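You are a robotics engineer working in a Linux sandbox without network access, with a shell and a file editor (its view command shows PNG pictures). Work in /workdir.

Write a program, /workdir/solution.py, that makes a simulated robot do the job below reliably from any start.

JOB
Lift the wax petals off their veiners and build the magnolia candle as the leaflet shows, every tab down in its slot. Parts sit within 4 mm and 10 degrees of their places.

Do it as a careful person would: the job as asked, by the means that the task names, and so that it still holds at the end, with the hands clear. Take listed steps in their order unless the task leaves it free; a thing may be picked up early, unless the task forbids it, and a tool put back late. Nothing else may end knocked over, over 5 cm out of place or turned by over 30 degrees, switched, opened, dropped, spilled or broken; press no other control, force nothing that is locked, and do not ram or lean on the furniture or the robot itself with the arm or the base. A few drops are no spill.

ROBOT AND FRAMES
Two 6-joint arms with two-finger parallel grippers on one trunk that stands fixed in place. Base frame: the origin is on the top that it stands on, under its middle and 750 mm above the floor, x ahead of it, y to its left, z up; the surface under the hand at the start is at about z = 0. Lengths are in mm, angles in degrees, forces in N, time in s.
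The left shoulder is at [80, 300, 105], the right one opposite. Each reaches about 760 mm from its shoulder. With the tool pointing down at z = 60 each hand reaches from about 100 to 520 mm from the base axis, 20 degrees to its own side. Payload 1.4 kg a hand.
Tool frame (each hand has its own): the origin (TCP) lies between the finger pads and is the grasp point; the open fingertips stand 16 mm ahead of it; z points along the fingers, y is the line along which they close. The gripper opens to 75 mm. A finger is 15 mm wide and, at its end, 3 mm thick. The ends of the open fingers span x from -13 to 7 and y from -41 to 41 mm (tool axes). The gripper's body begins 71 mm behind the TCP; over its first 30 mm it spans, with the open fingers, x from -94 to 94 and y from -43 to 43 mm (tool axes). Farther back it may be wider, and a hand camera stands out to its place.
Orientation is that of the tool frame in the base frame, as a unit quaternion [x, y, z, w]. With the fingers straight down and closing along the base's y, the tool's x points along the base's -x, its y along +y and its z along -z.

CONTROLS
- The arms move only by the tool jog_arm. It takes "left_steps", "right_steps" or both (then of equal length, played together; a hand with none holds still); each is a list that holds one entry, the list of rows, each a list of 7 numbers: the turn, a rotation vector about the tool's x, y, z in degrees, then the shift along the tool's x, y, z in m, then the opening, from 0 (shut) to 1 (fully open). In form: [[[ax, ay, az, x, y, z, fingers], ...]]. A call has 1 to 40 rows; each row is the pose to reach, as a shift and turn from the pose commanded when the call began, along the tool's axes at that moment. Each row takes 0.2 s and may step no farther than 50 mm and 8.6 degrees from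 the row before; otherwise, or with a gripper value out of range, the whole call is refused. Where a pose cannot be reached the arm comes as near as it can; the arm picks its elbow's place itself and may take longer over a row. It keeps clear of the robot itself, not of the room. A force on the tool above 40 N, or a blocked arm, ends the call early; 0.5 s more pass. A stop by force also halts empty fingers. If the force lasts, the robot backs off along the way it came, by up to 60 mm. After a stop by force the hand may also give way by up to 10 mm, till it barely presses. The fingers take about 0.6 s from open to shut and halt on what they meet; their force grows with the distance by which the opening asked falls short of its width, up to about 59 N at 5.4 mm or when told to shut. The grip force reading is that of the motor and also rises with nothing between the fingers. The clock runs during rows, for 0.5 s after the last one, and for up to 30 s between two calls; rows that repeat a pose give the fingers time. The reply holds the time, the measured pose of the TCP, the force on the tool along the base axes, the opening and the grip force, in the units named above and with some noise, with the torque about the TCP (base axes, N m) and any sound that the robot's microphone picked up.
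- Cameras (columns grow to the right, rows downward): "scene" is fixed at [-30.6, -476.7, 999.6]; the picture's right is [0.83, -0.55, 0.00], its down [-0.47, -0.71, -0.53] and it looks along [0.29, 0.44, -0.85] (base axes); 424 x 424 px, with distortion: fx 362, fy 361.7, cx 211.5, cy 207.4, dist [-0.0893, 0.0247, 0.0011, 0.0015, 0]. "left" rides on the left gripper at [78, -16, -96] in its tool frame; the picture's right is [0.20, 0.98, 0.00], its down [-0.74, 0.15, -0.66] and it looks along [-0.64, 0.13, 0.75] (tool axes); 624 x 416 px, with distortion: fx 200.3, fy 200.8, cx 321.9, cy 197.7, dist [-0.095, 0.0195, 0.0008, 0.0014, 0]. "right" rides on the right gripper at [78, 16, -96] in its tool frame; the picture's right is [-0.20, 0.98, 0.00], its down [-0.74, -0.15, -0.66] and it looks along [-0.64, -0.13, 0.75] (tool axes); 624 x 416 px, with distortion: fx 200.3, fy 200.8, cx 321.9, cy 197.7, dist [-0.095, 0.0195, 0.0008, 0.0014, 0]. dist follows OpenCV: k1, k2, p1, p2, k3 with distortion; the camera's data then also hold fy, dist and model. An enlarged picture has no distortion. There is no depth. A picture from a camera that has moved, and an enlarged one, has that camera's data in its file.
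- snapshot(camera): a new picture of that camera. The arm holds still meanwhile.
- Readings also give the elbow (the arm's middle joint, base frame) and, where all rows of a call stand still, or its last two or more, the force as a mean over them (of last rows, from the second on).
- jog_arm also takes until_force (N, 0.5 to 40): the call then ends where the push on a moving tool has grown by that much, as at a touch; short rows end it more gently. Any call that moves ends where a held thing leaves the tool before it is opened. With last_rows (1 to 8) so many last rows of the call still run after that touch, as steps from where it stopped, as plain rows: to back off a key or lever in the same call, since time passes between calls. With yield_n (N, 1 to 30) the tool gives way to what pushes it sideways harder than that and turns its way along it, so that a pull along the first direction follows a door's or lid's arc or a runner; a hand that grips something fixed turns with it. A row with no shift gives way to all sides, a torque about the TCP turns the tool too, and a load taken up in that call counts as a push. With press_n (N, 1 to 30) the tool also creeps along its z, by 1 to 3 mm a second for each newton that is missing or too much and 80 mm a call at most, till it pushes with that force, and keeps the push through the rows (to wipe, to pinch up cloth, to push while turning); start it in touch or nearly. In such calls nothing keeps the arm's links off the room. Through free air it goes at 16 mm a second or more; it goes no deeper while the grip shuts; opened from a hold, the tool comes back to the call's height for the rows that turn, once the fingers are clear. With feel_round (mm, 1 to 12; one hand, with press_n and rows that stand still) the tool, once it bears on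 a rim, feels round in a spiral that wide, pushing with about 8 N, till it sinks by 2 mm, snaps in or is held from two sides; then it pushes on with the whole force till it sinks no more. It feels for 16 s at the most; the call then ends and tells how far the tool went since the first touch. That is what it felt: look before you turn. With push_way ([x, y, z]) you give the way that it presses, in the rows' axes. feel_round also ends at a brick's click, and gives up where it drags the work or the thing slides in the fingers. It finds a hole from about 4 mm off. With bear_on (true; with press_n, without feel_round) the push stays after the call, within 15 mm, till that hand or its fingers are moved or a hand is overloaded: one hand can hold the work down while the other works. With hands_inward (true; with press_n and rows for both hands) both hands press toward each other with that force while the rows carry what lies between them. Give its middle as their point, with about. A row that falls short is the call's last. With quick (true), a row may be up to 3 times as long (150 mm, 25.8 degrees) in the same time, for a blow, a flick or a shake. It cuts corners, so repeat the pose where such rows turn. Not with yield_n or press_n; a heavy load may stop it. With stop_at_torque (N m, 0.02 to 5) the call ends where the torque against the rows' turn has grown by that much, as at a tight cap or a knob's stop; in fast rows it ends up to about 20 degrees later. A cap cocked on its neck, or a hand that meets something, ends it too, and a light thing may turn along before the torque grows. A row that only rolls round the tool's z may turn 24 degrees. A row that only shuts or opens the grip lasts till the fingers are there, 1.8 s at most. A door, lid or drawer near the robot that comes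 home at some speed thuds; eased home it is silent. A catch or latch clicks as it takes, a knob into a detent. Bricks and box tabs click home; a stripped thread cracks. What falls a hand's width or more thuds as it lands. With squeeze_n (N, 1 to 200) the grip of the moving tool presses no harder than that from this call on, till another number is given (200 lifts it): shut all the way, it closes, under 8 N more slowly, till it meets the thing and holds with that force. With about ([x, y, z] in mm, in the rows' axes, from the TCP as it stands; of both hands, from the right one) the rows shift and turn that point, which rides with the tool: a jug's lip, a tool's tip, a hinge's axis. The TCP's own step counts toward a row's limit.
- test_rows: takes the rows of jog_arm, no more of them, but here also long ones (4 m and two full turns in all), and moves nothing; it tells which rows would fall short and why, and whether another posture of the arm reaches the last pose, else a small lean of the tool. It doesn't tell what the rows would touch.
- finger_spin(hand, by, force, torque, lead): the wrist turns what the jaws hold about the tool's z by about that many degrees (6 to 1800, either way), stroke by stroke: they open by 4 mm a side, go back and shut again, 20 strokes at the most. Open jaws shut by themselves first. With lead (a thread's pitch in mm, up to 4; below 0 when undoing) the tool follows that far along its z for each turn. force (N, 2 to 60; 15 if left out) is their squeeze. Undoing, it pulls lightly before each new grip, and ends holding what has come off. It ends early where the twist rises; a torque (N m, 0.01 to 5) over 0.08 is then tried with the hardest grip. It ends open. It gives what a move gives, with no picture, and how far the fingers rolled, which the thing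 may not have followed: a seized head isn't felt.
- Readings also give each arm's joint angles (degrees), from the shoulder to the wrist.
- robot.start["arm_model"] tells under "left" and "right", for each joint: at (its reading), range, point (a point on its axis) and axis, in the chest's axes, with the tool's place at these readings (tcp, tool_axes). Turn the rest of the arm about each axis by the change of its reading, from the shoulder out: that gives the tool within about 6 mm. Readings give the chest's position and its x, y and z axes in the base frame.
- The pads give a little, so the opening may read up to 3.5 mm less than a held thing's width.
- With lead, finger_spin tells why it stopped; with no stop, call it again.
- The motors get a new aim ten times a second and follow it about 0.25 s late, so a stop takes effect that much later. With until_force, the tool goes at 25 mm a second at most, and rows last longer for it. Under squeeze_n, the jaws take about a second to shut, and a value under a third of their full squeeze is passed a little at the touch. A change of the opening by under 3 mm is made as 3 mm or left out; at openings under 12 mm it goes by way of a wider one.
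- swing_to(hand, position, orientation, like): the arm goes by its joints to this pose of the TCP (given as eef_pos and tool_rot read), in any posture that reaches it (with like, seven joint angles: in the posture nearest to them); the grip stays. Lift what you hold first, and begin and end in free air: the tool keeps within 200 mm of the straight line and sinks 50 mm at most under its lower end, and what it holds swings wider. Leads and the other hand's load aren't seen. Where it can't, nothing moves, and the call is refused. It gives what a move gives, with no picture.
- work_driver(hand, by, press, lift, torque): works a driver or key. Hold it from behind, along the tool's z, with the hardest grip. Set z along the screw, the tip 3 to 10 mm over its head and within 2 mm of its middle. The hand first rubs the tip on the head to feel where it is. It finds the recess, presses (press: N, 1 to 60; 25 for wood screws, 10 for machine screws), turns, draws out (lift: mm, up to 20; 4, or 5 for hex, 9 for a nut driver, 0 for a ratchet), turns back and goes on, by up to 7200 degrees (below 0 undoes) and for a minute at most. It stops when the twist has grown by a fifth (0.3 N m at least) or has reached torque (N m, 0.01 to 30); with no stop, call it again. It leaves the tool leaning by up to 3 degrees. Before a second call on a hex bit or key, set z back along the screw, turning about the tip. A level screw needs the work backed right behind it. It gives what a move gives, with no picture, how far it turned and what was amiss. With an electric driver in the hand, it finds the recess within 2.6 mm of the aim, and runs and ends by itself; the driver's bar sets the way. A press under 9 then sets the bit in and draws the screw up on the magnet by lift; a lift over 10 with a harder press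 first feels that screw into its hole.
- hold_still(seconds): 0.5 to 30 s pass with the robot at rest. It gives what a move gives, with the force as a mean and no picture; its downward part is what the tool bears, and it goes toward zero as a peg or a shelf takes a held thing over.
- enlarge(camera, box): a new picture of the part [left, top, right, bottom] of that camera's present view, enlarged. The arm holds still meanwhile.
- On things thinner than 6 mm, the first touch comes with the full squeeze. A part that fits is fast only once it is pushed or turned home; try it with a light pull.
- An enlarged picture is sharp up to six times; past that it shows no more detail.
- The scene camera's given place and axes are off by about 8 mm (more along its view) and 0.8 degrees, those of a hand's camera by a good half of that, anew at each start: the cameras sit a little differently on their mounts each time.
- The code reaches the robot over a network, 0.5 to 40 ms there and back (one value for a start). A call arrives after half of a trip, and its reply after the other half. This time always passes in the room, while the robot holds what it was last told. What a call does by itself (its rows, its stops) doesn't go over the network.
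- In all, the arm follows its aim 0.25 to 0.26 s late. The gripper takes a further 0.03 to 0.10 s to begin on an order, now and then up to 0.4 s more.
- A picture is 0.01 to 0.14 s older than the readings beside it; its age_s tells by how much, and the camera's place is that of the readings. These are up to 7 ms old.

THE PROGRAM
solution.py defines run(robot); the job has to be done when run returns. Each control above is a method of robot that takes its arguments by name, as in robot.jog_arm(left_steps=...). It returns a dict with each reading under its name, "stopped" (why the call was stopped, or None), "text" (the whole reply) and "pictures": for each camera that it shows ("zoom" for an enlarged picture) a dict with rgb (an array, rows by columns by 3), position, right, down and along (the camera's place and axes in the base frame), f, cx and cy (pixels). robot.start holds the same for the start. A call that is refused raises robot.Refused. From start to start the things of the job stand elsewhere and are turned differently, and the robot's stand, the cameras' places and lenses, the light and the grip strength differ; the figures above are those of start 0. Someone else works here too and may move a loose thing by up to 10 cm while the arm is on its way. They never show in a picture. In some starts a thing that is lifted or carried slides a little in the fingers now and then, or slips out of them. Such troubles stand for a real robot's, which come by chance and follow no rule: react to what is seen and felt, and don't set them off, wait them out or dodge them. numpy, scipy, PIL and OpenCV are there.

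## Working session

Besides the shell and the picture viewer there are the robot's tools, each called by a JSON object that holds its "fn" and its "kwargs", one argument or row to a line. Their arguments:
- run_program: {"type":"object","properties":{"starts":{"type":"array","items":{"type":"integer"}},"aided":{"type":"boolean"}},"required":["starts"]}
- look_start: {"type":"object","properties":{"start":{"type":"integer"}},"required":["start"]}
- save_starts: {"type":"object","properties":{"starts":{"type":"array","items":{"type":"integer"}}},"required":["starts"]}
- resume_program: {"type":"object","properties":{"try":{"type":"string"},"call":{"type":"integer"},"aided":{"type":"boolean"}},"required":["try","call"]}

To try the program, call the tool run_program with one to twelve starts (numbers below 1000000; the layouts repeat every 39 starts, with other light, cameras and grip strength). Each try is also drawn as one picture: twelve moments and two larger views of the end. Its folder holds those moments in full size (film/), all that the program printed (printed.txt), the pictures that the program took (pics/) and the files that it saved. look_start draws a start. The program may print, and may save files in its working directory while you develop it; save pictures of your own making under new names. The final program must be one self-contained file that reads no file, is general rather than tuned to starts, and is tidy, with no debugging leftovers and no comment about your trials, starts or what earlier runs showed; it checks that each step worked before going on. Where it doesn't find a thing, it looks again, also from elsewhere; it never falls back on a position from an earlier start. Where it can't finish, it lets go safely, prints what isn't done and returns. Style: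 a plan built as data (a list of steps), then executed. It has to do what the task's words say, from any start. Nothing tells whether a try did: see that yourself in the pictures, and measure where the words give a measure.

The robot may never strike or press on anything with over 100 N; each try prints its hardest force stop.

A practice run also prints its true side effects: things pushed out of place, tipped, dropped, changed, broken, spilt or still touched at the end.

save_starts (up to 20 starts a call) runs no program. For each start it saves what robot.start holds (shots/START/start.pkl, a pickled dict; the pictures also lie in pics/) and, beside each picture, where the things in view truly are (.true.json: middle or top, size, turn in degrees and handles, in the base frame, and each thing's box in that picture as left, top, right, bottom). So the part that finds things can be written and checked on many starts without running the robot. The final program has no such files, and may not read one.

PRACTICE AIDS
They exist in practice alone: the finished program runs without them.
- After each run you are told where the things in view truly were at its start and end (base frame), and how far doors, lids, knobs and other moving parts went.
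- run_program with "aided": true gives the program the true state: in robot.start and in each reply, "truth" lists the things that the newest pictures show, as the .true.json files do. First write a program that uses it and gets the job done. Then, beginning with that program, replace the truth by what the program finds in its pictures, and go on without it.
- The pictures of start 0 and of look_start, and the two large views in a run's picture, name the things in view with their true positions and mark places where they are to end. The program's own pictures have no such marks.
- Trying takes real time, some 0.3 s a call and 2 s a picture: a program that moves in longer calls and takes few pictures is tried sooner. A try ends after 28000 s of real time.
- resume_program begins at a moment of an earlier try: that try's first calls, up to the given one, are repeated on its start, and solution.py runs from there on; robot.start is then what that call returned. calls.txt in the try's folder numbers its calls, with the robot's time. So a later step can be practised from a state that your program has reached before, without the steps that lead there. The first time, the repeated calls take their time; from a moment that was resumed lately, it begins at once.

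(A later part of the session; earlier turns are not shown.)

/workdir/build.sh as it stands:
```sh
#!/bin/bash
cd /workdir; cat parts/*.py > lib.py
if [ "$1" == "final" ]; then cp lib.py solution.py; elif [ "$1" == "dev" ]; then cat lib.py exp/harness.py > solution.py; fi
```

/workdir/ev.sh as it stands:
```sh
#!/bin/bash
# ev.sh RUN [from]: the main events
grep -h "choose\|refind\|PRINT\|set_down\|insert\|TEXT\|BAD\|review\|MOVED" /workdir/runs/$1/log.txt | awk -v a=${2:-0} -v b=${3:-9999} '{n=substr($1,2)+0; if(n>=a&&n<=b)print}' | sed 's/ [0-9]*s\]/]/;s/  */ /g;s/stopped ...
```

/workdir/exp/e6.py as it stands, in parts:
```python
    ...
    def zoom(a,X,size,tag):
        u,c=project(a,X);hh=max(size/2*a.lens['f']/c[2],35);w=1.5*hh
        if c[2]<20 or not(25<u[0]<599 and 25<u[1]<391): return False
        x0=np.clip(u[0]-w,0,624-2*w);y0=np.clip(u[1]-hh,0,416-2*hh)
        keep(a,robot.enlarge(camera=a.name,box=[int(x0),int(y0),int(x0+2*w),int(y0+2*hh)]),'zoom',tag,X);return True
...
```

View /workdir/v/s.png

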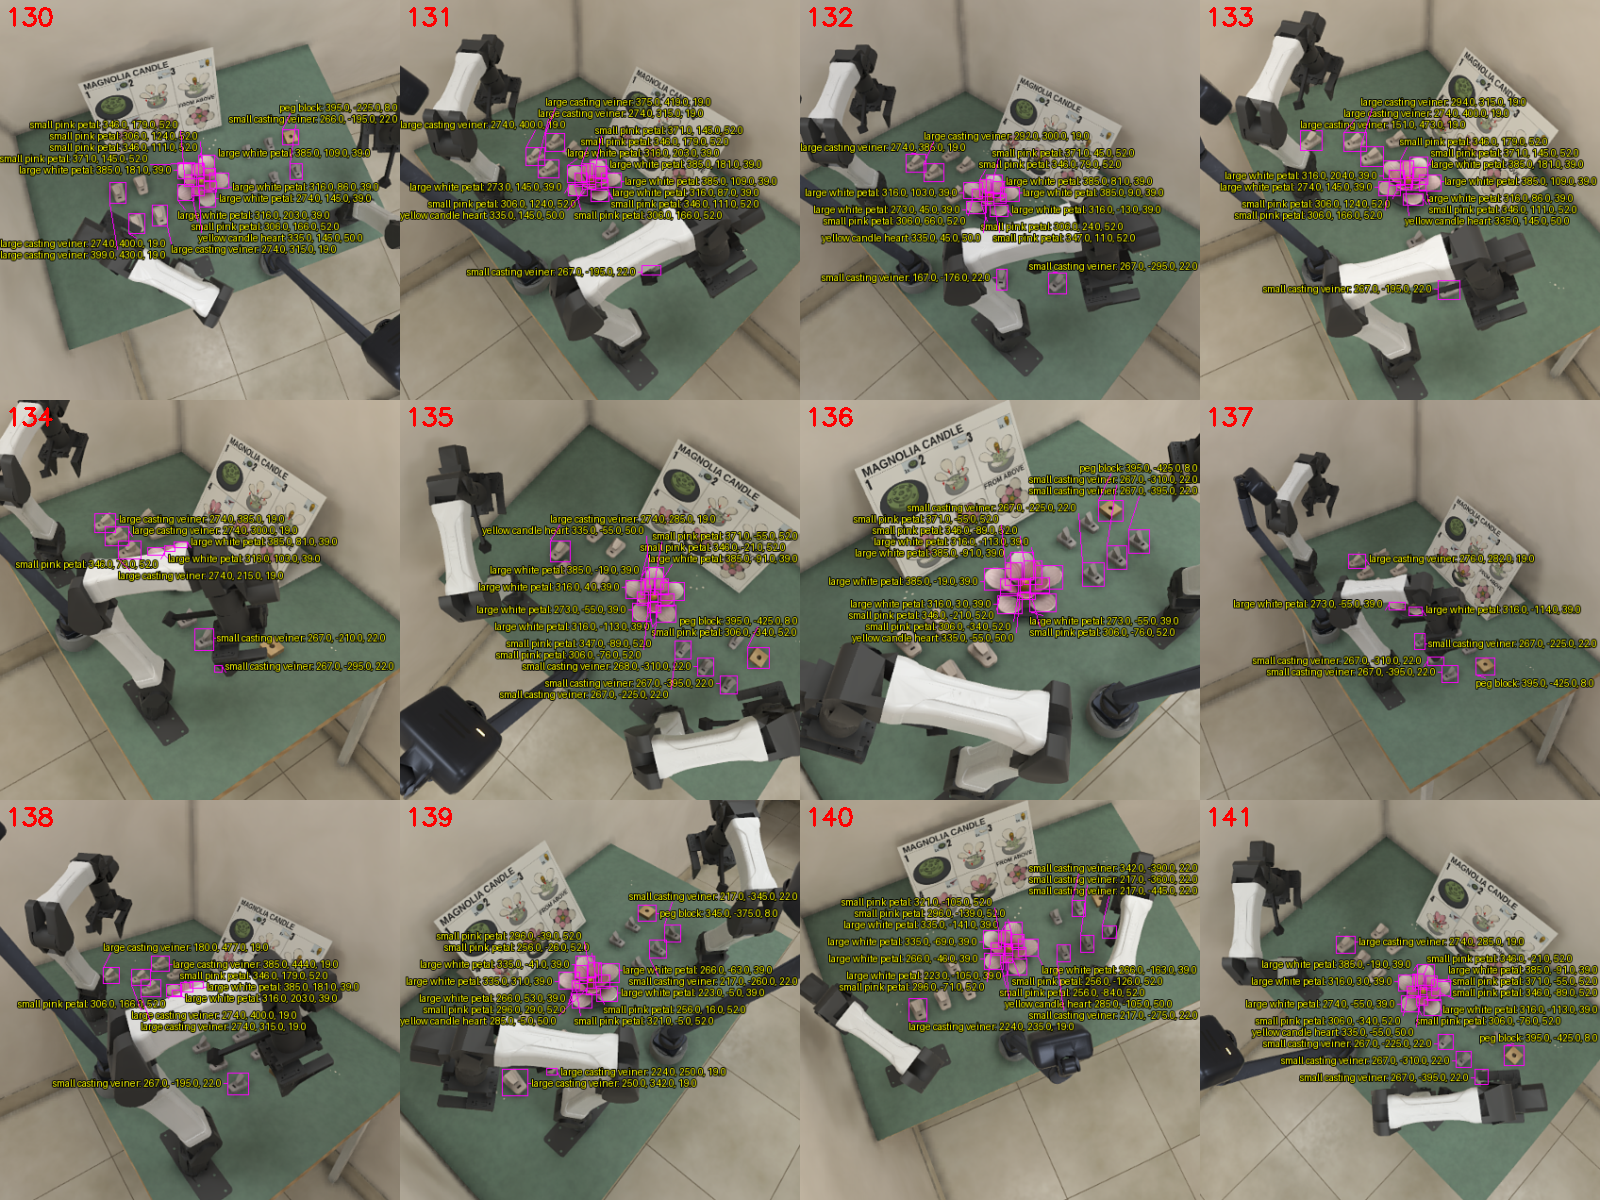

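```bash
cd /workdir && python3 - <<'E'
import cv2,numpy as np,glob
ims=[]
for s in range(130,142):
    f=sorted(glob.glob('/workdir/runs/071_start%d/pics/*zoom.png'%s))[-1]
    im=cv2.imread(f);h,w=im.shape[:2];k=360/max(h,w);im=cv2.resize(im,None,fx=k,fy=k,interpolation=cv2.INTER_AREA)
    c=np.zeros((360,360,3),np.uint8);c[:im.shape[0],:im.shape[1]]=im[:360,:360]
    cv2.putText(c,str(s)+' '+f[-12:-9],(5,25),0,0.7,(0,0,255),2);ims.append(c)
cv2.imwrite('/workdir/v/s.png',np.vstack([np.hstack(ims[i:i+4]) for i in (0,4,8)]))
E
for s in 130 131 133 134; do echo $s; grep swing runs/071_start$s/calls.txt | tr '\n' ';'; echo; ls runs/071_start$s/pics | wc -l; done
```

```text
130
1 0.7 s swing_to;4 4.6 s swing_to;43 80.0 s swing_to;94 178.3 s swing_to;125 232.1 s swing_to;157 295.9 s swing_to;528 895.1 s swing_to;547 933.5 s swing_to;563 957.8 s swing_to;578 990.2 s swing_to;591 1007.5 s swing_to;659 1125.4 s swing_to;687 1169.9 s swing_to;760 1322.3 s swing_to;
534
131
1 0.7 s swing_to;4 4.6 s swing_to;46 89.5 s swing_to;91 167.8 s swing_to;129 225.9 s swing_to;136 240.5 s swing_to;562 942.5 s swing_to;577 975.6 s swing_to;666 1117.6 s swing_to;
512
133
1 0.7 s swing_to;4 4.4 s swing_to;44 83.3 s swing_to;90 172.3 s swing_to;132 244.4 s swing_to;139 261.6 s swing_to;402 768.2 s swing_to;655 1124.5 s swing_to;676 1168.0 s swing_to;710 1221.7 s swing_to;731 1264.8 s swing_to;
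532
134
1 0.7 s swing_to;4 4.6 s swing_to;42 74.9 s swing_to;101 182.6 s swing_to;135 243.6 s swing_to;154 285.8 s swing_to;171 321.7 s swing_to;402 708.0 s swing_to;440 761.9 s swing_to;493 838.7 s swing_to;570 971.0 s swing_to;650 1102.8 s swing_to;
498
```

View /workdir/v/s.png

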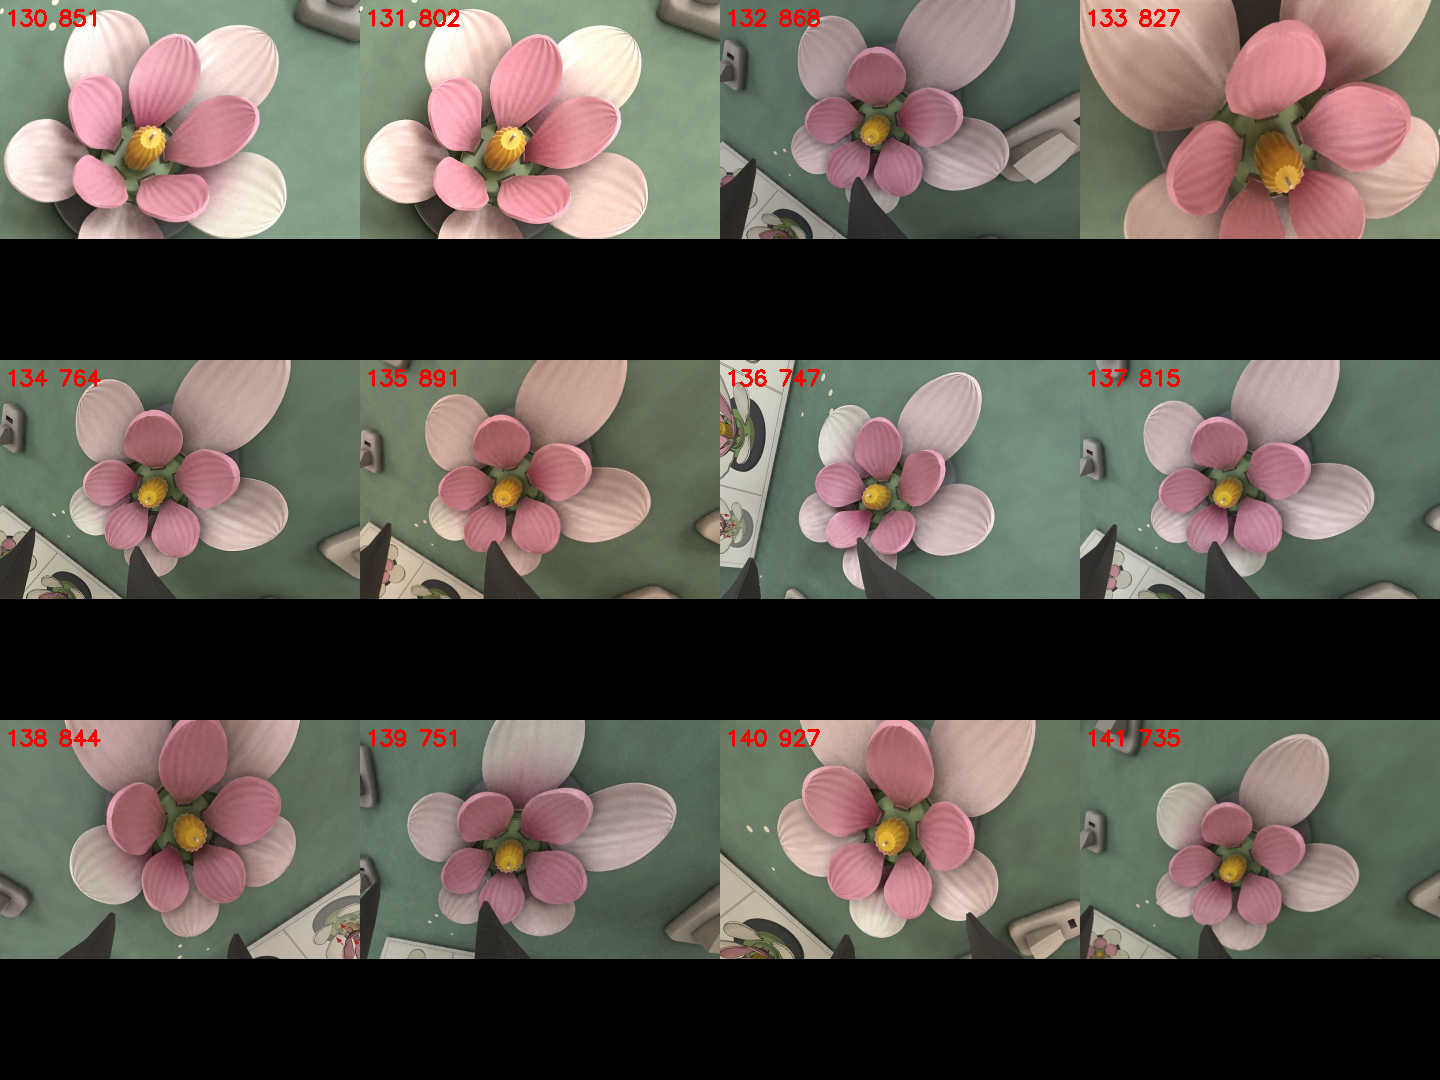

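```bash
cd /workdir && ./build.sh dev && tail -3 solution.py | cut -c1-100
```

```text
    try: (_resumed if RESUME else _run)(_Robot(robot))
    except Exception: log(traceback.format_exc());builtins.print(traceback.format_exc()[-600:])
    _flush();log("END cpu %.0f pics %d"%(time.process_time(),_S.pics))
```

{"fn": "run_program", "kwargs": {
  "starts": [142,143,144,145,146,147,148,149,150,151,152,153],
  "aided": true
}}

```text
start 142: the program ran to its end; ended at 1405 s after 806 calls; force stops 0; side effects: none; picture: runs/072_start142/film.png
truly, at the start (base frame, mm): large white petal middle [219.0, 108.0, 2.0], turned -133.0 degrees; large white petal middle [267.0, 254.0, 8.0], turned 130.0 degrees; large white petal middle [376.0, 419.0, 2.0], turned 157.0 degrees; large white petal middle [354.0, 121.0, 2.0], turned -171.0 degrees; large white petal middle [490.0, 319.0, 2.0], turned 154.0 degrees; small pink petal middle [317.0, -128.0, 2.0], turned -3.0 degrees; small pink petal middle [435.0, -72.0, 2.0], turned 2.0 degrees; small pink petal middle [116.0, -353.0, 2.0], turned 85.0 degrees; small pink petal middle [443.0, -231.0, 2.0], turned -34.0 degrees; small pink petal middle [363.0, -458.0, 2.0], turned 163.0 degrees; yellow candle heart middle [230.0, -466.0, 26.0], turned 47.0 degrees; large casting veiner middle [349.0, 280.0, 19.0], turned 0.0 degrees; peg block middle [345.0, -375.0, 8.0], turned -90.0 degrees; small casting veiner middle [217.0, -345.0, 22.0], turned 0.0 degrees; large casting veiner middle [322.0, 164.0, 19.0], turned -4.0 degrees; large casting veiner middle [224.0, 335.0, 19.0], turned 0.0 degrees
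truly, at the end (base frame, mm): large white petal middle [266.0, -63.0, 39.0], turned -108.0 degrees; large white petal middle [335.0, -41.0, 39.0], turned -36.0 degrees; large white petal middle [223.0, -5.0, 39.0], turned -180.0 degrees; large white petal middle [335.0, 31.0, 39.0], turned 36.0 degrees; large white petal middle [266.0, 54.0, 39.0], turned 108.0 degrees; small pink petal middle [321.0, -5.0, 52.0], turned 0.0 degrees; small pink petal middle [296.0, -39.0, 52.0], turned -72.0 degrees; small pink petal middle [296.0, 29.0, 52.0], turned 72.0 degrees; small pink petal middle [256.0, 16.0, 52.0], turned 144.0 degrees; small pink petal middle [256.0, -26.0, 52.0], turned -144.0 degrees; yellow candle heart middle [285.0, -5.0, 50.0], turned -156.0 degrees; small casting veiner middle [217.0, -345.0, 22.0], turned 0.0 degrees; large casting veiner middle [224.0, 335.0, 19.0], turned 0.0 degrees; small casting veiner middle [217.0, -260.0, 22.0], turned 0.0 degrees; peg block middle [345.0, -375.0, 8.0], turned -90.0 degrees; large casting veiner middle [223.0, 248.0, 19.0], turned -2.0 degrees
seat pink petal 3 of 5: the right arm stopped short: stopped in row 7 (right hand): the held thing left the tool; the commanded pose is now the measured one
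seat pink petal 3 of 5: the pink petal isn't where it was
The magnolia candle is built.

start 143: the program ran to its end; ended at 1106 s after 663 calls; force stops 0; side effects: none; picture: runs/072_start143/film.png
truly, at the start (base frame, mm): large white petal middle [181.0, 232.0, 2.0], turned -124.0 degrees; large white petal middle [162.0, 404.0, 2.0], turned 105.0 degrees; large white petal middle [117.0, 510.0, 2.0], turned 147.0 degrees; large white petal middle [415.0, 129.0, 2.0], turned 151.0 degrees; large white petal middle [341.0, 730.0, 2.0], turned 58.0 degrees; small pink petal middle [211.0, 143.0, 2.0], turned 167.0 degrees; small pink petal middle [492.0, 54.0, 2.0], turned 40.0 degrees; small pink petal middle [286.0, -109.0, 30.0], turned -79.0 degrees; small pink petal middle [400.0, -214.0, 2.0], turned -112.0 degrees; small pink petal middle [376.0, -8.0, 2.0], turned 146.0 degrees; yellow candle heart middle [509.0, -75.0, 26.0], turned -174.0 degrees; flower base middle [335.0, 245.0, 18.0], turned -90.0 degrees; large casting veiner middle [399.0, 445.0, 19.0], turned 0.0 degrees; large casting veiner middle [274.0, 415.0, 19.0], turned 0.0 degrees; peg block middle [395.0, -125.0, 8.0], turned -90.0 degrees; leaflet middle [625.0, 250.0, 133.0], turned -89.0 degrees
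truly, at the end (base frame, mm): large white petal middle [316.0, 303.0, 39.0], turned 108.0 degrees; large white petal middle [385.0, 281.0, 39.0], turned 36.0 degrees; large white petal middle [385.0, 209.0, 39.0], turned -36.0 degrees; large white petal middle [316.0, 187.0, 39.0], turned -108.0 degrees; large white petal middle [274.0, 245.0, 39.0], turned -180.0 degrees; small pink petal middle [347.0, 211.0, 52.0], turned -72.0 degrees; small pink petal middle [346.0, 279.0, 52.0], turned 72.0 degrees; small pink petal middle [306.0, 224.0, 52.0], turned -144.0 degrees; small pink petal middle [306.0, 266.0, 52.0], turned 144.0 degrees; small pink petal middle [371.0, 245.0, 52.0], turned 0.0 degrees; yellow candle heart middle [335.0, 245.0, 50.0], turned 167.0 degrees; large casting veiner middle [274.0, 415.0, 19.0], turned 0.0 degrees; small casting veiner middle [272.0, -130.0, 22.0], turned 24.0 degrees; large casting veiner middle [399.0, 445.0, 19.0], turned 0.0 degrees; flower base middle [335.0, 245.0, 18.0], turned -90.0 degrees; large casting veiner middle [399.0, 530.0, 19.0], turned 0.0 degrees
The magnolia candle is built.

start 144: the program ran to its end; ended at 1098 s after 654 calls; force stops 0; side effects: none; picture: runs/072_start144/film.png
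truly, at the start (base frame, mm): large white petal middle [512.0, 564.0, 2.0], turned 26.0 degrees; large white petal middle [157.0, 409.0, 2.0], turned 33.0 degrees; large white petal middle [132.0, 635.0, 2.0], turned -100.0 degrees; large white petal middle [113.0, 507.0, 2.0], turned -71.0 degrees; large white petal middle [427.0, 363.0, 2.0], turned -48.0 degrees; small pink petal middle [465.0, -62.0, 2.0], turned -104.0 degrees; small pink petal middle [117.0, -40.0, 2.0], turned -33.0 degrees; small pink petal middle [175.0, -146.0, 2.0], turned 135.0 degrees; small pink petal middle [536.0, -142.0, 2.0], turned -44.0 degrees; small pink petal middle [355.0, 106.0, 2.0], turned -3.0 degrees; yellow candle heart middle [273.0, -234.0, 26.0], turned 88.0 degrees; flower base middle [335.0, 245.0, 18.0], turned -90.0 degrees; large casting veiner middle [399.0, 445.0, 19.0], turned 0.0 degrees; large casting veiner middle [274.0, 415.0, 19.0], turned 0.0 degrees; peg block middle [395.0, -125.0, 8.0], turned -90.0 degrees; leaflet middle [610.0, 235.0, 133.0], turned -87.0 degrees
truly, at the end (base frame, mm): large white petal middle [385.0, 209.0, 39.0], turned -36.0 degrees; large white petal middle [385.0, 281.0, 39.0], turned 36.0 degrees; large white petal middle [316.0, 187.0, 39.0], turned -108.0 degrees; large white petal middle [316.0, 304.0, 39.0], turned 108.0 degrees; large white petal middle [273.0, 245.0, 39.0], turned 180.0 degrees; small pink petal middle [346.0, 211.0, 52.0], turned -72.0 degrees; small pink petal middle [371.0, 245.0, 52.0], turned 0.0 degrees; small pink petal middle [346.0, 279.0, 52.0], turned 72.0 degrees; small pink petal middle [306.0, 224.0, 52.0], turned -144.0 degrees; small pink petal middle [306.0, 266.0, 52.0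], turned 144.0 degrees; yellow candle heart middle [335.0, 245.0, 50.0], turned 109.0 degrees; large casting veiner middle [274.0, 415.0, 19.0], turned 0.0 degrees; large casting veiner middle [274.0, 500.0, 19.0], turned 0.0 degrees; large casting veiner middle [274.0, 585.0, 19.0], turned 0.0 degrees; flower base middle [335.0, 245.0, 18.0], turned -90.0 degrees; large casting veiner middle [399.0, 445.0, 19.0], turned 0.0 degrees
The magnolia candle is built.

start 145: the program ran to its end; ended at 1416 s after 820 calls; force stops 0; side effects: none; picture: runs/072_start145/film.png
truly, at the start (base frame, mm): large white petal middle [612.0, 98.0, 2.0], turned 74.0 degrees; large white petal middle [179.0, -245.0, 2.0], turned 106.0 degrees; large white petal middle [393.0, 295.0, 2.0], turned -59.0 degrees; large white petal middle [466.0, -79.0, 2.0], turned -176.0 degrees; large white petal middle [372.0, 157.0, 15.0], turned 9.0 degrees; small pink petal middle [154.0, -358.0, 2.0], turned -111.0 degrees; small pink petal middle [139.0, -574.0, 2.0], turned -82.0 degrees; small pink petal middle [410.0, -307.0, 2.0], turned -64.0 degrees; small pink petal middle [320.0, -271.0, 2.0], turned -35.0 degrees; small pink petal middle [371.0, -619.0, 2.0], turned -106.0 degrees; yellow candle heart middle [194.0, -414.0, 26.0], turned -23.0 degrees; small casting veiner middle [267.0, -495.0, 22.0], turned 0.0 degrees; small casting veiner middle [267.0, -410.0, 22.0], turned 0.0 degrees; large casting veiner middle [397.0, 154.0, 19.0], turned -3.0 degrees; large casting veiner middle [274.0, 185.0, 19.0], turned 0.0 degrees; peg block middle [395.0, -525.0, 8.0], turned -90.0 degrees
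truly, at the end (base frame, mm): large white petal middle [385.0, -191.0, 39.0], turned -36.0 degrees; large white petal middle [316.0, -97.0, 39.0], turned 108.0 degrees; large white petal middle [316.0, -213.0, 39.0], turned -108.0 degrees; large white petal middle [273.0, -155.0, 39.0], turned -180.0 degrees; large white petal middle [385.0, -119.0, 39.0], turned 36.0 degrees; small pink petal middle [306.0, -134.0, 52.0], turned 144.0 degrees; small pink petal middle [347.0, -121.0, 52.0], turned 72.0 degrees; small pink petal middle [306.0, -176.0, 52.0], turned -144.0 degrees; small pink petal middle [346.0, -189.0, 52.0], turned -72.0 degrees; small pink petal middle [371.0, -155.0, 52.0], turned 0.0 degrees; yellow candle heart middle [335.0, -155.0, 50.0], turned -45.0 degrees; small casting veiner middle [267.0, -410.0, 22.0], turned 0.0 degrees; small casting veiner middle [267.0, -325.0, 22.0], turned 0.0 degrees; small casting veiner middle [267.0, -495.0, 22.0], turned 0.0 degrees; large casting veiner middle [274.0, 185.0, 19.0], turned 0.0 degrees; small casting veiner middle [392.0, -440.0, 22.0], turned 0.0 degrees
seat pink petal 2 of 5: the right arm stopped short: None
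seat pink petal 5 of 5: the pink petal didn't enter its slot
The magnolia candle is built.

start 146: the program ran to its end; ended at 1515 s after 891 calls; force stops 0; side effects: none; picture: runs/072_start146/film.png
truly, at the start (base frame, mm): large white petal middle [464.0, 67.0, 2.0], turned -141.0 degrees; large white petal middle [147.0, 179.0, 2.0], turned -142.0 degrees; large white petal middle [248.0, 458.0, 3.0], turned 26.0 degrees; large white petal middle [375.0, 431.0, 2.0], turned 128.0 degrees; large white petal middle [495.0, 301.0, 27.0], turned 9.0 degrees; small pink petal middle [64.0, -125.0, 2.0], turned 121.0 degrees; small pink petal middle [448.0, -50.0, 2.0], turned -148.0 degrees; small pink petal middle [303.0, -407.0, 2.0], turned -57.0 degrees; small pink petal middle [163.0, -148.0, 2.0], turned 160.0 degrees; small pink petal middle [300.0, -44.0, 2.0], turned 119.0 degrees; yellow candle heart middle [197.0, -344.0, 26.0], turned 175.0 degrees; peg block middle [395.0, -325.0, 8.0], turned -90.0 degrees; small casting veiner middle [392.0, -240.0, 22.0], turned 0.0 degrees; large casting veiner middle [260.0, 417.0, 19.0], turned 37.0 degrees; small casting veiner middle [267.0, -295.0, 22.0], turned 0.0 degrees; small casting veiner middle [392.0, -155.0, 22.0], turned 0.0 degrees
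truly, at the end (base frame, mm): large white petal middle [316.0, 104.0, 39.0], turned 108.0 degrees; large white petal middle [273.0, 45.0, 39.0], turned 180.0 degrees; large white petal middle [316.0, -13.0, 39.0], turned -108.0 degrees; large white petal middle [385.0, 81.0, 39.0], turned 36.0 degrees; large white petal middle [384.0, 9.0, 39.0], turned -36.0 degrees; small pink petal middle [371.0, 44.0, 52.0], turned 0.0 degrees; small pink petal middle [346.0, 79.0, 52.0], turned 72.0 degrees; small pink petal middle [346.0, 11.0, 52.0], turned -72.0 degrees; small pink petal middle [306.0, 66.0, 52.0], turned 144.0 degrees; small pink petal middle [306.0, 24.0, 52.0], turned -144.0 degrees; yellow candle heart middle [335.0, 45.0, 50.0], turned -63.0 degrees; large casting veiner middle [260.0, 417.0, 19.0], turned 37.0 degrees; large casting veiner middle [274.0, 300.0, 19.0], turned 0.0 degrees; small casting veiner middle [267.0, -295.0, 22.0], turned 0.0 degrees; large casting veiner middle [274.0, 215.0, 19.0], turned 0.0 degrees; small casting veiner middle [267.0, -210.0, 22.0], turned 0.0 degrees
seat pink petal 4 of 5: the right arm stopped short: stopped in row 7 (right hand): the held thing left the tool; the commanded pose is now the measured one
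seat pink petal 4 of 5: the pink petal isn't where it was
seat pink petal 4 of 5: the left arm can't reach that pose
seat pink petal 4 of 5: the left arm can't reach that pose
seat pink petal 5 of 5: something is in the right hand's way
The magnolia candle is built.

start 147: the program ran to its end; ended at 1164 s after 673 calls; force stops 0; side effects: none; picture: runs/072_start147/film.png
truly, at the start (base frame, mm): large white petal middle [348.0, 365.0, 2.0], turned 8.0 degrees; large white petal middle [274.0, 709.0, 2.0], turned 161.0 degrees; large white petal middle [187.0, 245.0, 2.0], turned -73.0 degrees; large white petal middle [468.0, 618.0, 2.0], turned -160.0 degrees; small pink petal middle [321.0, -186.0, 2.0], turned -85.0 degrees; small pink petal middle [113.0, 29.0, 2.0], turned 156.0 degrees; small pink petal middle [489.0, -123.0, 2.0], turned 167.0 degrees; small pink petal middle [394.0, 104.0, 2.0], turned -106.0 degrees; small pink petal middle [386.0, -240.0, 2.0], turned 85.0 degrees; yellow candle heart middle [175.0, -75.0, 26.0], turned -13.0 degrees; flower base middle [335.0, 245.0, 18.0], turned -90.0 degrees; large casting veiner middle [399.0, 445.0, 19.0], turned 0.0 degrees; leaflet middle [577.0, 191.0, 133.0], turned -95.0 degrees; peg block middle [395.0, -125.0, 8.0], turned -90.0 degrees; large casting veiner middle [210.0, 410.0, 19.0], turned -24.0 degrees; large casting veiner middle [399.0, 530.0, 19.0], turned 0.0 degrees
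truly, at the end (base frame, mm): large white petal middle [316.0, 187.0, 39.0], turned -108.0 degrees; large white petal middle [385.0, 281.0, 39.0], turned 36.0 degrees; large white petal middle [316.0, 303.0, 39.0], turned 108.0 degrees; large white petal middle [385.0, 209.0, 39.0], turned -36.0 degrees; large white petal middle [273.0, 245.0, 39.0], turned -180.0 degrees; small pink petal middle [371.0, 245.0, 52.0], turned 0.0 degrees; small pink petal middle [306.0, 266.0, 52.0], turned 144.0 degrees; small pink petal middle [346.0, 279.0, 52.0], turned 72.0 degrees; small pink petal middle [306.0, 224.0, 52.0], turned -144.0 degrees; small pink petal middle [346.0, 211.0, 52.0], turned -72.0 degrees; yellow candle heart middle [335.0, 245.0, 50.0], turned 67.0 degrees; large casting veiner middle [209.0, 410.0, 19.0], turned -23.0 degrees; large casting veiner middle [274.0, 500.0, 19.0], turned 0.0 degrees; large casting veiner middle [274.0, 585.0, 19.0], turned 0.0 degrees; large casting veiner middle [399.0, 445.0, 19.0], turned 0.0 degrees; flower base middle [335.0, 245.0, 18.0], turned -90.0 degrees
The magnolia candle is built.

start 148: the program ran to its end; ended at 1120 s after 669 calls; force stops 0; side effects: none; picture: runs/072_start148/film.png
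truly, at the start (base frame, mm): large white petal middle [467.0, 228.0, 2.0], turned -17.0 degrees; large white petal middle [204.0, 224.0, 2.0], turned -88.0 degrees; large white petal middle [179.0, 477.0, 2.0], turned -24.0 degrees; large white petal middle [363.0, 558.0, 2.0], turned -78.0 degrees; large white petal middle [567.0, 469.0, 2.0], turned 168.0 degrees; small pink petal middle [86.0, 98.0, 2.0], turned 38.0 degrees; small pink petal middle [456.0, -305.0, 2.0], turned -12.0 degrees; small pink petal middle [258.0, -316.0, 2.0], turned -63.0 degrees; small pink petal middle [534.0, -179.0, 2.0], turned -2.0 degrees; small pink petal middle [456.0, 40.0, 2.0], turned -42.0 degrees; yellow candle heart middle [275.0, 47.0, 26.0], turned 150.0 degrees; large casting veiner middle [399.0, 345.0, 19.0], turned 0.0 degrees; peg block middle [395.0, -225.0, 8.0], turned -90.0 degrees; large casting veiner middle [274.0, 315.0, 19.0], turned 0.0 degrees; large casting veiner middle [399.0, 430.0, 19.0], turned 0.0 degrees; large casting veiner middle [274.0, 400.0, 19.0], turned 0.0 degrees
truly, at the end (base frame, mm): large white petal middle [385.0, 109.0, 39.0], turned -36.0 degrees; large white petal middle [385.0, 181.0, 39.0], turned 36.0 degrees; large white petal middle [274.0, 145.0, 39.0], turned 180.0 degrees; large white petal middle [316.0, 87.0, 39.0], turned -108.0 degrees; large white petal middle [316.0, 203.0, 39.0], turned 108.0 degrees; small pink petal middle [306.0, 166.0, 52.0], turned 144.0 degrees; small pink petal middle [306.0, 124.0, 52.0], turned -144.0 degrees; small pink petal middle [371.0, 146.0, 52.0], turned 0.0 degrees; small pink petal middle [346.0, 179.0, 52.0], turned 72.0 degrees; small pink petal middle [346.0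, 111.0, 52.0], turned -72.0 degrees; yellow candle heart middle [335.0, 145.0, 50.0], turned 9.0 degrees; large casting veiner middle [274.0, 400.0, 19.0], turned 0.0 degrees; large casting veiner middle [274.0, 485.0, 19.0], turned 0.0 degrees; large casting veiner middle [274.0, 315.0, 19.0], turned 0.0 degrees; small casting veiner middle [267.0, -195.0, 22.0], turned 0.0 degrees; peg block middle [395.0, -225.0, 8.0], turned -90.0 degrees
move any white petal out of the flower's way: the white petal can't be made out between the fingers
The magnolia candle is built.

start 149: the program ran to its end; ended at 1174 s after 664 calls; force stops 0; side effects: none; picture: runs/072_start149/film.png
truly, at the start (base frame, mm): large white petal middle [354.0, -15.0, 2.0], turned 0.0 degrees; large white petal middle [311.0, 489.0, 2.0], turned 32.0 degrees; large white petal middle [420.0, 215.0, 2.0], turned 4.0 degrees; large white petal middle [404.0, 128.0, 2.0], turned 146.0 degrees; small pink petal middle [259.0, -8.0, 2.0], turned 63.0 degrees; small pink petal middle [316.0, -351.0, 2.0], turned 48.0 degrees; small pink petal middle [443.0, -166.0, 2.0], turned 11.0 degrees; small pink petal middle [159.0, 137.0, 2.0], turned 25.0 degrees; small pink petal middle [22.0, -164.0, 2.0], turned -171.0 degrees; yellow candle heart middle [417.0, -102.0, 26.0], turned 59.0 degrees; large casting veiner middle [349.0, 295.0, 19.0], turned 0.0 degrees; peg block middle [345.0, -275.0, 8.0], turned -90.0 degrees; large casting veiner middle [349.0, 380.0, 19.0], turned 0.0 degrees; small casting veiner middle [342.0, -190.0, 22.0], turned 0.0 degrees; large casting veiner middle [224.0, 265.0, 19.0], turned 0.0 degrees; large casting veiner middle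 [224.0, 350.0, 19.0], turned 0.0 degrees
truly, at the end (base frame, mm): large white petal middle [266.0, 37.0, 39.0], turned -108.0 degrees; large white petal middle [335.0, 131.0, 39.0], turned 36.0 degrees; large white petal middle [335.0, 59.0, 39.0], turned -36.0 degrees; large white petal middle [223.0, 95.0, 39.0], turned 180.0 degrees; large white petal middle [266.0, 153.0, 39.0], turned 108.0 degrees; small pink petal middle [296.0, 61.0, 52.0], turned -72.0 degrees; small pink petal middle [256.0, 74.0, 52.0], turned -144.0 degrees; small pink petal middle [321.0, 95.0, 52.0], turned 0.0 degrees; small pink petal middle [256.0, 116.0, 52.0], turned 144.0 degrees; small pink petal middle [296.0, 129.0, 52.0], turned 72.0 degrees; yellow candle heart middle [285.0, 95.0, 50.0], turned 83.0 degrees; large casting veiner middle [224.0, 350.0, 19.0], turned 0.0 degrees; large casting veiner middle [170.0, 473.0, 19.0], turned 21.0 degrees; large casting veiner middle [224.0, 265.0, 19.0], turned 0.0 degrees; large casting veiner middle [349.0, 380.0, 19.0], turned 0.0 degrees; small casting veiner middle [217.0, -245.0, 22.0], turned 0.0 degrees
The magnolia candle is built.

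start 150: the program ran to its end; ended at 1269 s after 751 calls; force stops 0; side effects: none; picture: runs/072_start150/film.png
truly, at the start (base frame, mm): large white petal middle [172.0, 57.0, 2.0], turned -1.0 degrees; large white petal middle [409.0, 224.0, 2.0], turned -36.0 degrees; large white petal middle [425.0, 513.0, 2.0], turned 142.0 degrees; large white petal middle [435.0, 414.0, 2.0], turned -175.0 degrees; large white petal middle [345.0, 422.0, 27.0], turned -6.0 degrees; small pink petal middle [393.0, 40.0, 2.0], turned 62.0 degrees; small pink petal middle [524.0, -124.0, 2.0], turned 84.0 degrees; yellow candle heart middle [318.0, -300.0, 26.0], turned -140.0 degrees; large casting veiner middle [349.0, 345.0, 19.0], turned 0.0 degrees; peg block middle [345.0, -225.0, 8.0], turned -90.0 degrees; large casting veiner middle [336.0, 423.0, 19.0], turned -6.0 degrees; small casting veiner middle [342.0, -140.0, 22.0], turned 0.0 degrees; large casting veiner middle [224.0, 315.0, 19.0], turned 0.0 degrees; flower base middle [285.0, 145.0, 18.0], turned -90.0 degrees; leaflet middle [568.0, 142.0, 133.0], turned -92.0 degrees; large casting veiner middle [224.0, 400.0, 19.0], turned 0.0 degrees
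truly, at the end (base frame, mm): large white petal middle [266.0, 203.0, 39.0], turned 108.0 degrees; large white petal middle [223.0, 145.0, 39.0], turned -180.0 degrees; large white petal middle [335.0, 109.0, 39.0], turned -36.0 degrees; large white petal middle [335.0, 181.0, 39.0], turned 36.0 degrees; large white petal middle [266.0, 87.0, 39.0], turned -108.0 degrees; small pink petal middle [256.0, 124.0, 52.0], turned -144.0 degrees; small pink petal middle [297.0, 111.0, 52.0], turned -72.0 degrees; small pink petal middle [256.0, 166.0, 52.0], turned 144.0 degrees; small pink petal middle [321.0, 145.0, 52.0], turned 0.0 degrees; small pink petal middle [296.0, 179.0, 52.0], turned 72.0 degrees; yellow candle heart middle [285.0, 145.0, 50.0], turned -44.0 degrees; large casting veiner middle [224.0, 400.0, 19.0], turned 0.0 degrees; large casting veiner middle [224.0, 485.0, 19.0], turned 0.0 degrees; large casting veiner middle [224.0, 315.0, 19.0], turned 0.0 degrees; small casting veiner middle [248.0, -186.0, 22.0], turned -9.0 degrees; large casting veiner middle [336.0, 423.0, 19.0], turned -6.0 degrees
seat pink petal 5 of 5: the fingers missed the pink petal
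The magnolia candle is built.

start 151: the program ran to its end; ended at 1065 s after 638 calls; force stops 0; side effects: none; picture: runs/072_start151/film.png
truly, at the start (base frame, mm): large white petal middle [473.0, 114.0, 2.0], turned -163.0 degrees; large white petal middle [224.0, 121.0, 2.0], turned 91.0 degrees; large white petal middle [365.0, 498.0, 2.0], turned 72.0 degrees; large white petal middle [90.0, 107.0, 2.0], turned 163.0 degrees; large white petal middle [499.0, 331.0, 2.0], turned -170.0 degrees; small pink petal middle [520.0, -250.0, 2.0], turned 117.0 degrees; small pink petal middle [152.0, -69.0, 2.0], turned -119.0 degrees; small pink petal middle [440.0, -428.0, 2.0], turned -87.0 degrees; small pink petal middle [465.0, -223.0, 2.0], turned 87.0 degrees; small pink petal middle [94.0, -91.0, 2.0], turned 35.0 degrees; yellow candle heart middle [373.0, -81.0, 26.0], turned -113.0 degrees; large casting veiner middle [399.0, 330.0, 19.0], turned 0.0 degrees; large casting veiner middle [399.0, 245.0, 19.0], turned 0.0 degrees; peg block middle [395.0, -325.0, 8.0], turned -90.0 degrees; small casting veiner middle [392.0, -240.0, 22.0], turned 0.0 degrees; large casting veiner middle [274.0, 300.0, 19.0], turned 0.0 degrees
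truly, at the end (base frame, mm): large white petal middle [273.0, 45.0, 39.0], turned -180.0 degrees; large white petal middle [385.0, 81.0, 39.0], turned 36.0 degrees; large white petal middle [385.0, 9.0, 39.0], turned -36.0 degrees; large white petal middle [316.0, 103.0, 39.0], turned 108.0 degrees; large white petal middle [316.0, -14.0, 39.0], turned -108.0 degrees; small pink petal middle [306.0, 66.0, 52.0], turned 144.0 degrees; small pink petal middle [346.0, 11.0, 52.0], turned -72.0 degrees; small pink petal middle [306.0, 24.0, 52.0], turned -144.0 degrees; small pink petal middle [346.0, 79.0, 52.0], turned 72.0 degrees; small pink petal middle [371.0, 45.0, 52.0], turned 0.0 degrees; yellow candle heart middle [335.0, 45.0, 50.0], turned 100.0 degrees; large casting veiner middle [274.0, 385.0, 19.0], turned 0.0 degrees; small casting veiner middle [267.0, -295.0, 22.0], turned 0.0 degrees; large casting veiner middle [274.0, 300.0, 19.0], turned 0.0 degrees; small casting veiner middle [267.0, -210.0, 22.0], turned 0.0 degrees; peg block middle [395.0, -325.0, 8.0], turned -90.0 degrees
The magnolia candle is built.

start 152: the program ran to its end; ended at 1122 s after 671 calls; force stops 0; side effects: none; picture: runs/072_start152/film.png
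truly, at the start (base frame, mm): large white petal middle [331.0, -37.0, 27.0], turned -6.0 degrees; large white petal middle [119.0, 45.0, 2.0], turned -97.0 degrees; large white petal middle [288.0, 267.0, 2.0], turned -10.0 degrees; large white petal middle [470.0, 51.0, 2.0], turned 121.0 degrees; large white petal middle [547.0, 160.0, 2.0], turned 162.0 degrees; small pink petal middle [167.0, -90.0, 2.0], turned -63.0 degrees; small pink petal middle [261.0, -628.0, 2.0], turned -58.0 degrees; small pink petal middle [130.0, -428.0, 2.0], turned -61.0 degrees; small pink petal middle [176.0, -151.0, 2.0], turned 12.0 degrees; small pink petal middle [441.0, -286.0, 2.0], turned 151.0 degrees; yellow candle heart middle [370.0, -289.0, 26.0], turned -52.0 degrees; small casting veiner middle [392.0, -355.0, 22.0], turned 0.0 degrees; small casting veiner middle [267.0, -325.0, 22.0], turned 0.0 degrees; small casting veiner middle [392.0, -440.0, 22.0], turned 0.0 degrees; flower base middle [335.0, -155.0, 18.0], turned -90.0 degrees; large casting veiner middle [274.0, 185.0, 19.0], turned 0.0 degrees
truly, at the end (base frame, mm): large white petal middle [385.0, -191.0, 39.0], turned -36.0 degrees; large white petal middle [316.0, -97.0, 39.0], turned 108.0 degrees; large white petal middle [316.0, -213.0, 39.0], turned -108.0 degrees; large white petal middle [273.0, -155.0, 39.0], turned 180.0 degrees; large white petal middle [385.0, -119.0, 39.0], turned 36.0 degrees; small pink petal middle [306.0, -176.0, 52.0], turned -144.0 degrees; small pink petal middle [371.0, -155.0, 52.0], turned 0.0 degrees; small pink petal middle [347.0, -121.0, 52.0], turned 72.0 degrees; small pink petal middle [346.0, -189.0, 52.0], turned -72.0 degrees; small pink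 petal middle [306.0, -134.0, 52.0], turned 144.0 degrees; yellow candle heart middle [335.0, -155.0, 50.0], turned 148.0 degrees; small casting veiner middle [267.0, -410.0, 22.0], turned 0.0 degrees; small casting veiner middle [267.0, -325.0, 22.0], turned 0.0 degrees; small casting veiner middle [267.0, -495.0, 22.0], turned 0.0 degrees; large casting veiner middle [274.0, 185.0, 19.0], turned 0.0 degrees; small casting veiner middle [392.0, -440.0, 22.0], turned 0.0 degrees
The magnolia candle is built.

start 153: the program ran to its end; ended at 1363 s after 786 calls; force stops 0; side effects: none; picture: runs/072_start153/film.png
truly, at the start (base frame, mm): large white petal middle [183.0, -236.0, 2.0], turned -116.0 degrees; large white petal middle [101.0, 120.0, 2.0], turned 96.0 degrees; large white petal middle [229.0, 286.0, 2.0], turned -91.0 degrees; large white petal middle [459.0, -40.0, 2.0], turned -21.0 degrees; large white petal middle [518.0, 199.0, 2.0], turned -80.0 degrees; small pink petal middle [278.0, -253.0, 2.0], turned 128.0 degrees; small pink petal middle [443.0, -278.0, 2.0], turned -62.0 degrees; small pink petal middle [506.0, -373.0, 3.0], turned 4.0 degrees; small pink petal middle [380.0, -31.0, 2.0], turned 21.0 degrees; small pink petal middle [467.0, -474.0, 2.0], turned 86.0 degrees; yellow candle heart middle [346.0, -299.0, 26.0], turned 152.0 degrees; small casting veiner middle [392.0, -355.0, 22.0], turned 0.0 degrees; small casting veiner middle [267.0, -325.0, 22.0], turned 0.0 degrees; small casting veiner middle [392.0, -440.0, 22.0], turned 0.0 degrees; flower base middle [335.0, -155.0, 18.0], turned -90.0 degrees; large casting veiner middle [274.0, 185.0, 19.0], turned 0.0 degrees
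truly, at the end (base frame, mm): large white petal middle [316.0, -96.0, 39.0], turned 108.0 degrees; large white petal middle [273.0, -155.0, 39.0], turned 180.0 degrees; large white petal middle [385.0, -119.0, 39.0], turned 36.0 degrees; large white petal middle [385.0, -191.0, 39.0], turned -36.0 degrees; large white petal middle [316.0, -213.0, 39.0], turned -108.0 degrees; small pink petal middle [306.0, -176.0, 52.0], turned -144.0 degrees; small pink petal middle [306.0, -134.0, 52.0], turned 144.0 degrees; small pink petal middle [371.0, -155.0, 52.0], turned 0.0 degrees; small pink petal middle [346.0, -121.0, 52.0], turned 72.0 degrees; small pink petal middle [346.0, -189.0, 52.0], turned -72.0 degrees; yellow candle heart middle [335.0, -155.0, 50.0], turned 12.0 degrees; small casting veiner middle [267.0, -410.0, 22.0], turned 0.0 degrees; small casting veiner middle [267.0, -495.0, 22.0], turned 0.0 degrees; small casting veiner middle [267.0, -325.0, 22.0], turned 0.0 degrees; large casting veiner middle [277.0, 181.0, 19.0], turned -1.0 degrees; small casting veiner middle [392.0, -440.0, 22.0], turned 0.0 degrees
seat white petal 1 of 5: the left arm stopped short: stopped in row 13 (left hand): the held thing left the tool; the commanded pose is now the measured one
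seat white petal 5 of 5: something is in the left hand's way
The magnolia candle is built.
```

```bash
cd /workdir && ./build.sh final; for s in $(seq 142 153); do grep -h "MOVED\|thud\|crack\|short by" runs/072_start$s/log.txt | sed "s/^/$s /" | cut -c1-200 | tail -4; done; echo; W=170 ./ev.sh 072_start146 | tail -42
```

```text
142 [353 634s] MOVED large casting veiner [322. 164.  19.] -> [325. 158.  19.] total 6.71 mm -1.00 deg
145 [492 894s] TEXT right hand out of reach, approached as far as the arm can: row 3 (row 3: the arm would meet the robot's body; short by 5.0 mm and 0.0 degrees)
146 [312 568s]  TEXT left hand would fall short: row 37, 38, 39, 40 (row 37: the arm would meet the robot's body; short by 11.0 mm and 0.0 degrees; another posture of the arm reaches the last pose)
150 [651 1105s]  TEXT right hand would fall short: row 26 (row 26: the arm would meet the robot's body; short by 5.0 mm and 0.0 degrees; another posture of the arm reaches the last pose)
153 [405 755s]  MOVED large casting veiner [274. 185.  19.] -> [275. 182.  19.] total 3.16 mm -1.00 deg

[415] C pink None [234 -47 8] right A phi 28 side 0 cost 9 left 9.5
[426] insert 1 pink right A phi 28 side 1
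[448] C pink None [ 308 -381 8] right A phi 52 side 0 cost 9 left 8.0
[460] set_down [107 -47 7] yaw 30 tilt 59 roll 0.0
[470] C pink None [107 -46 10] left A phi 40 side 0 cost 8 left 8.0
[482] insert 4 pink left A phi 39 side -0
[503] C pink 1 [ 5 17 36] left B phi -26 side 0 cost 6 left 6.8
[515] insert 2 pink left B phi -26 side -1
[538] C pink None [479 -20 12] right B phi 34 side 0 cost 6 left 4.7
[554] set_down [232 -47 7] yaw 150 tilt 59 roll 0.0
[561] C pink None [231 -46 8] right A phi 28 side 0 cost 4 left 4.7
[575] insert 1 pink right A phi 28 side -0
[591] C pink None [319 -53 14] right B phi 75 side 0 TAB cost 5 left 3.2
[602] set_down [ 199 -168 7] yaw 120 tilt 59 roll 0.0
[604] PRINT seat pink 4 of 5: the right arm held thing left the tool
[607] review 9
[618] C pink None [ 87 -143 13] left B phi 58 side 0 cost 6 left 3.2
[631] set_down [212 115 7] yaw -150 tilt 59 roll 0.0
[640] C pink None [215 113 10] left A phi 28 side 0 cost 3 left 3.2
[644] PRINT seat pink 4 of 5: the pink isn't where it was
[645] review 9
[655] C pink None [244 158 10] left A phi 28 side 0 cost 3 left 3.2
[669] insert 3 pink left A phi 28 side -0
[706] PRINT seat pink 4 of 5: the left arm can't reach that pose
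[709] set_down [130 184 7] yaw -90 tilt 59 roll 0.0
[714] review 9
[721] C pink None [127 184 9] left A phi 28 side 0 cost 3 left 3.2
[731] insert 3 pink left A phi 28 side 0
[777] PRINT seat pink 4 of 5: the left arm can't reach that pose
[779] set_down [231 172 7] yaw -120 tilt 59 roll 0.0
[784] review 9
[788] C pink None [230 175 10] left A phi 28 side 0 cost 3 left 3.2
[801] insert 0 pink left A phi 28 side -0
[821] C pink None [337 -63 6] right B phi 60 side -40 PUSH [ 65 -38 0 ] cost 7 left 1.9
[836] PRINT seat pink 5 of 5: something is in the right hand's way
[837] review 10
[843] C pink None [336 -62 8] right B phi 60 side 0 TAB cost 6 left 1.9
[852] set_down [ 199 -108 7] yaw 120 tilt 59 roll 0.0
[858] C pink None [ 200 -110 9] left B phi 22 side 0 cost 2 left 1.9
[874] insert 3 pink left B phi 22 side -0
[888] review 11
[891] PRINT The magnolia candle is built.
```

```bash
cd /workdir && W=190 ./ev.sh 072_start145 | tail -26
```

```text
[514] set_down [ 151 -180 7] yaw 120 tilt 59 roll 0.0
[524] C pink None [ 150 -181 10] right A phi 28 side 0 cost 8 left 8.1
[538] insert 1 pink right A phi 28 side -0
[552] C pink 4 [ 5 -17 36] right B phi -26 side 0 cost 6 left 6.9
[565] insert 3 pink right B phi -26 side 1
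[596] C pink None [218 -97 10 ] right B phi 40 side 0 cost 6 left 4.7
[610] set_down [ 468 -256 7] yaw -150 tilt 59 roll 0.0
[617] C pink None [ 470 -257 11] right B phi 22 side 0 cost 4 left 4.7
[631] insert 4 pink right B phi 21 side 3
[647] C pink None [ 155 -336 11 ] right B phi 60 side -20 TAB cost 6 left 3.3
[657] set_down [179 20 7] yaw -120 tilt 59 roll 0.0
[664] C pink None [178 21 11] right B phi 22 side 0 cost 3 left 3.3
[677] insert 2 pink right B phi 22 side -1
[691] C pink None [ 373 -599 11] right B phi 60 side 0 TAB cost 5 left 1.3
[705] set_down [ 170 -103 7] yaw -90 tilt 59 roll 0.0
[714] C pink None [ 168 -104 9] right A phi 34 side 0 cost 1 left 1.3
[728] insert 0 pink right A phi 35 side -1
[761] PRINT seat pink 5 of 5: the pink didn't enter its slot
[763] set_down [ 170 -359 7] yaw -90 tilt 59 roll 0.0
[769] review 10
[771] check_seated -> white 2 0 [2 2 1] BAD | white 1 0 [0 0 0] ok | white 3 0 [0 0 0 ] ok | white 4 0 [0 1 1] ok | white 0 0 [1 3 2] BAD | heart 0 0 [0 0 0] ok | pink 1 0 [-0 0 0] ok | pink
[777] C pink None [ 169 -358 14] right A phi 34 side 0 cost 1 left 1.3
[790] insert 0 pink right A phi 33 side 0
[815] review 11
[817] check_seated -> white 2 0 [0 0 0] ok | white 1 0 [0 0 0] BAD | white 3 0 [0 0 0] ok | white 4 0 [0 0 0] ok | white 0 0 [0 0 0] ok | heart 0 0 [0 0 0 ] ok | pink 1 0 [0 0 0] ok | pink 3
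[820] PRINT The magnolia candle is built.
```

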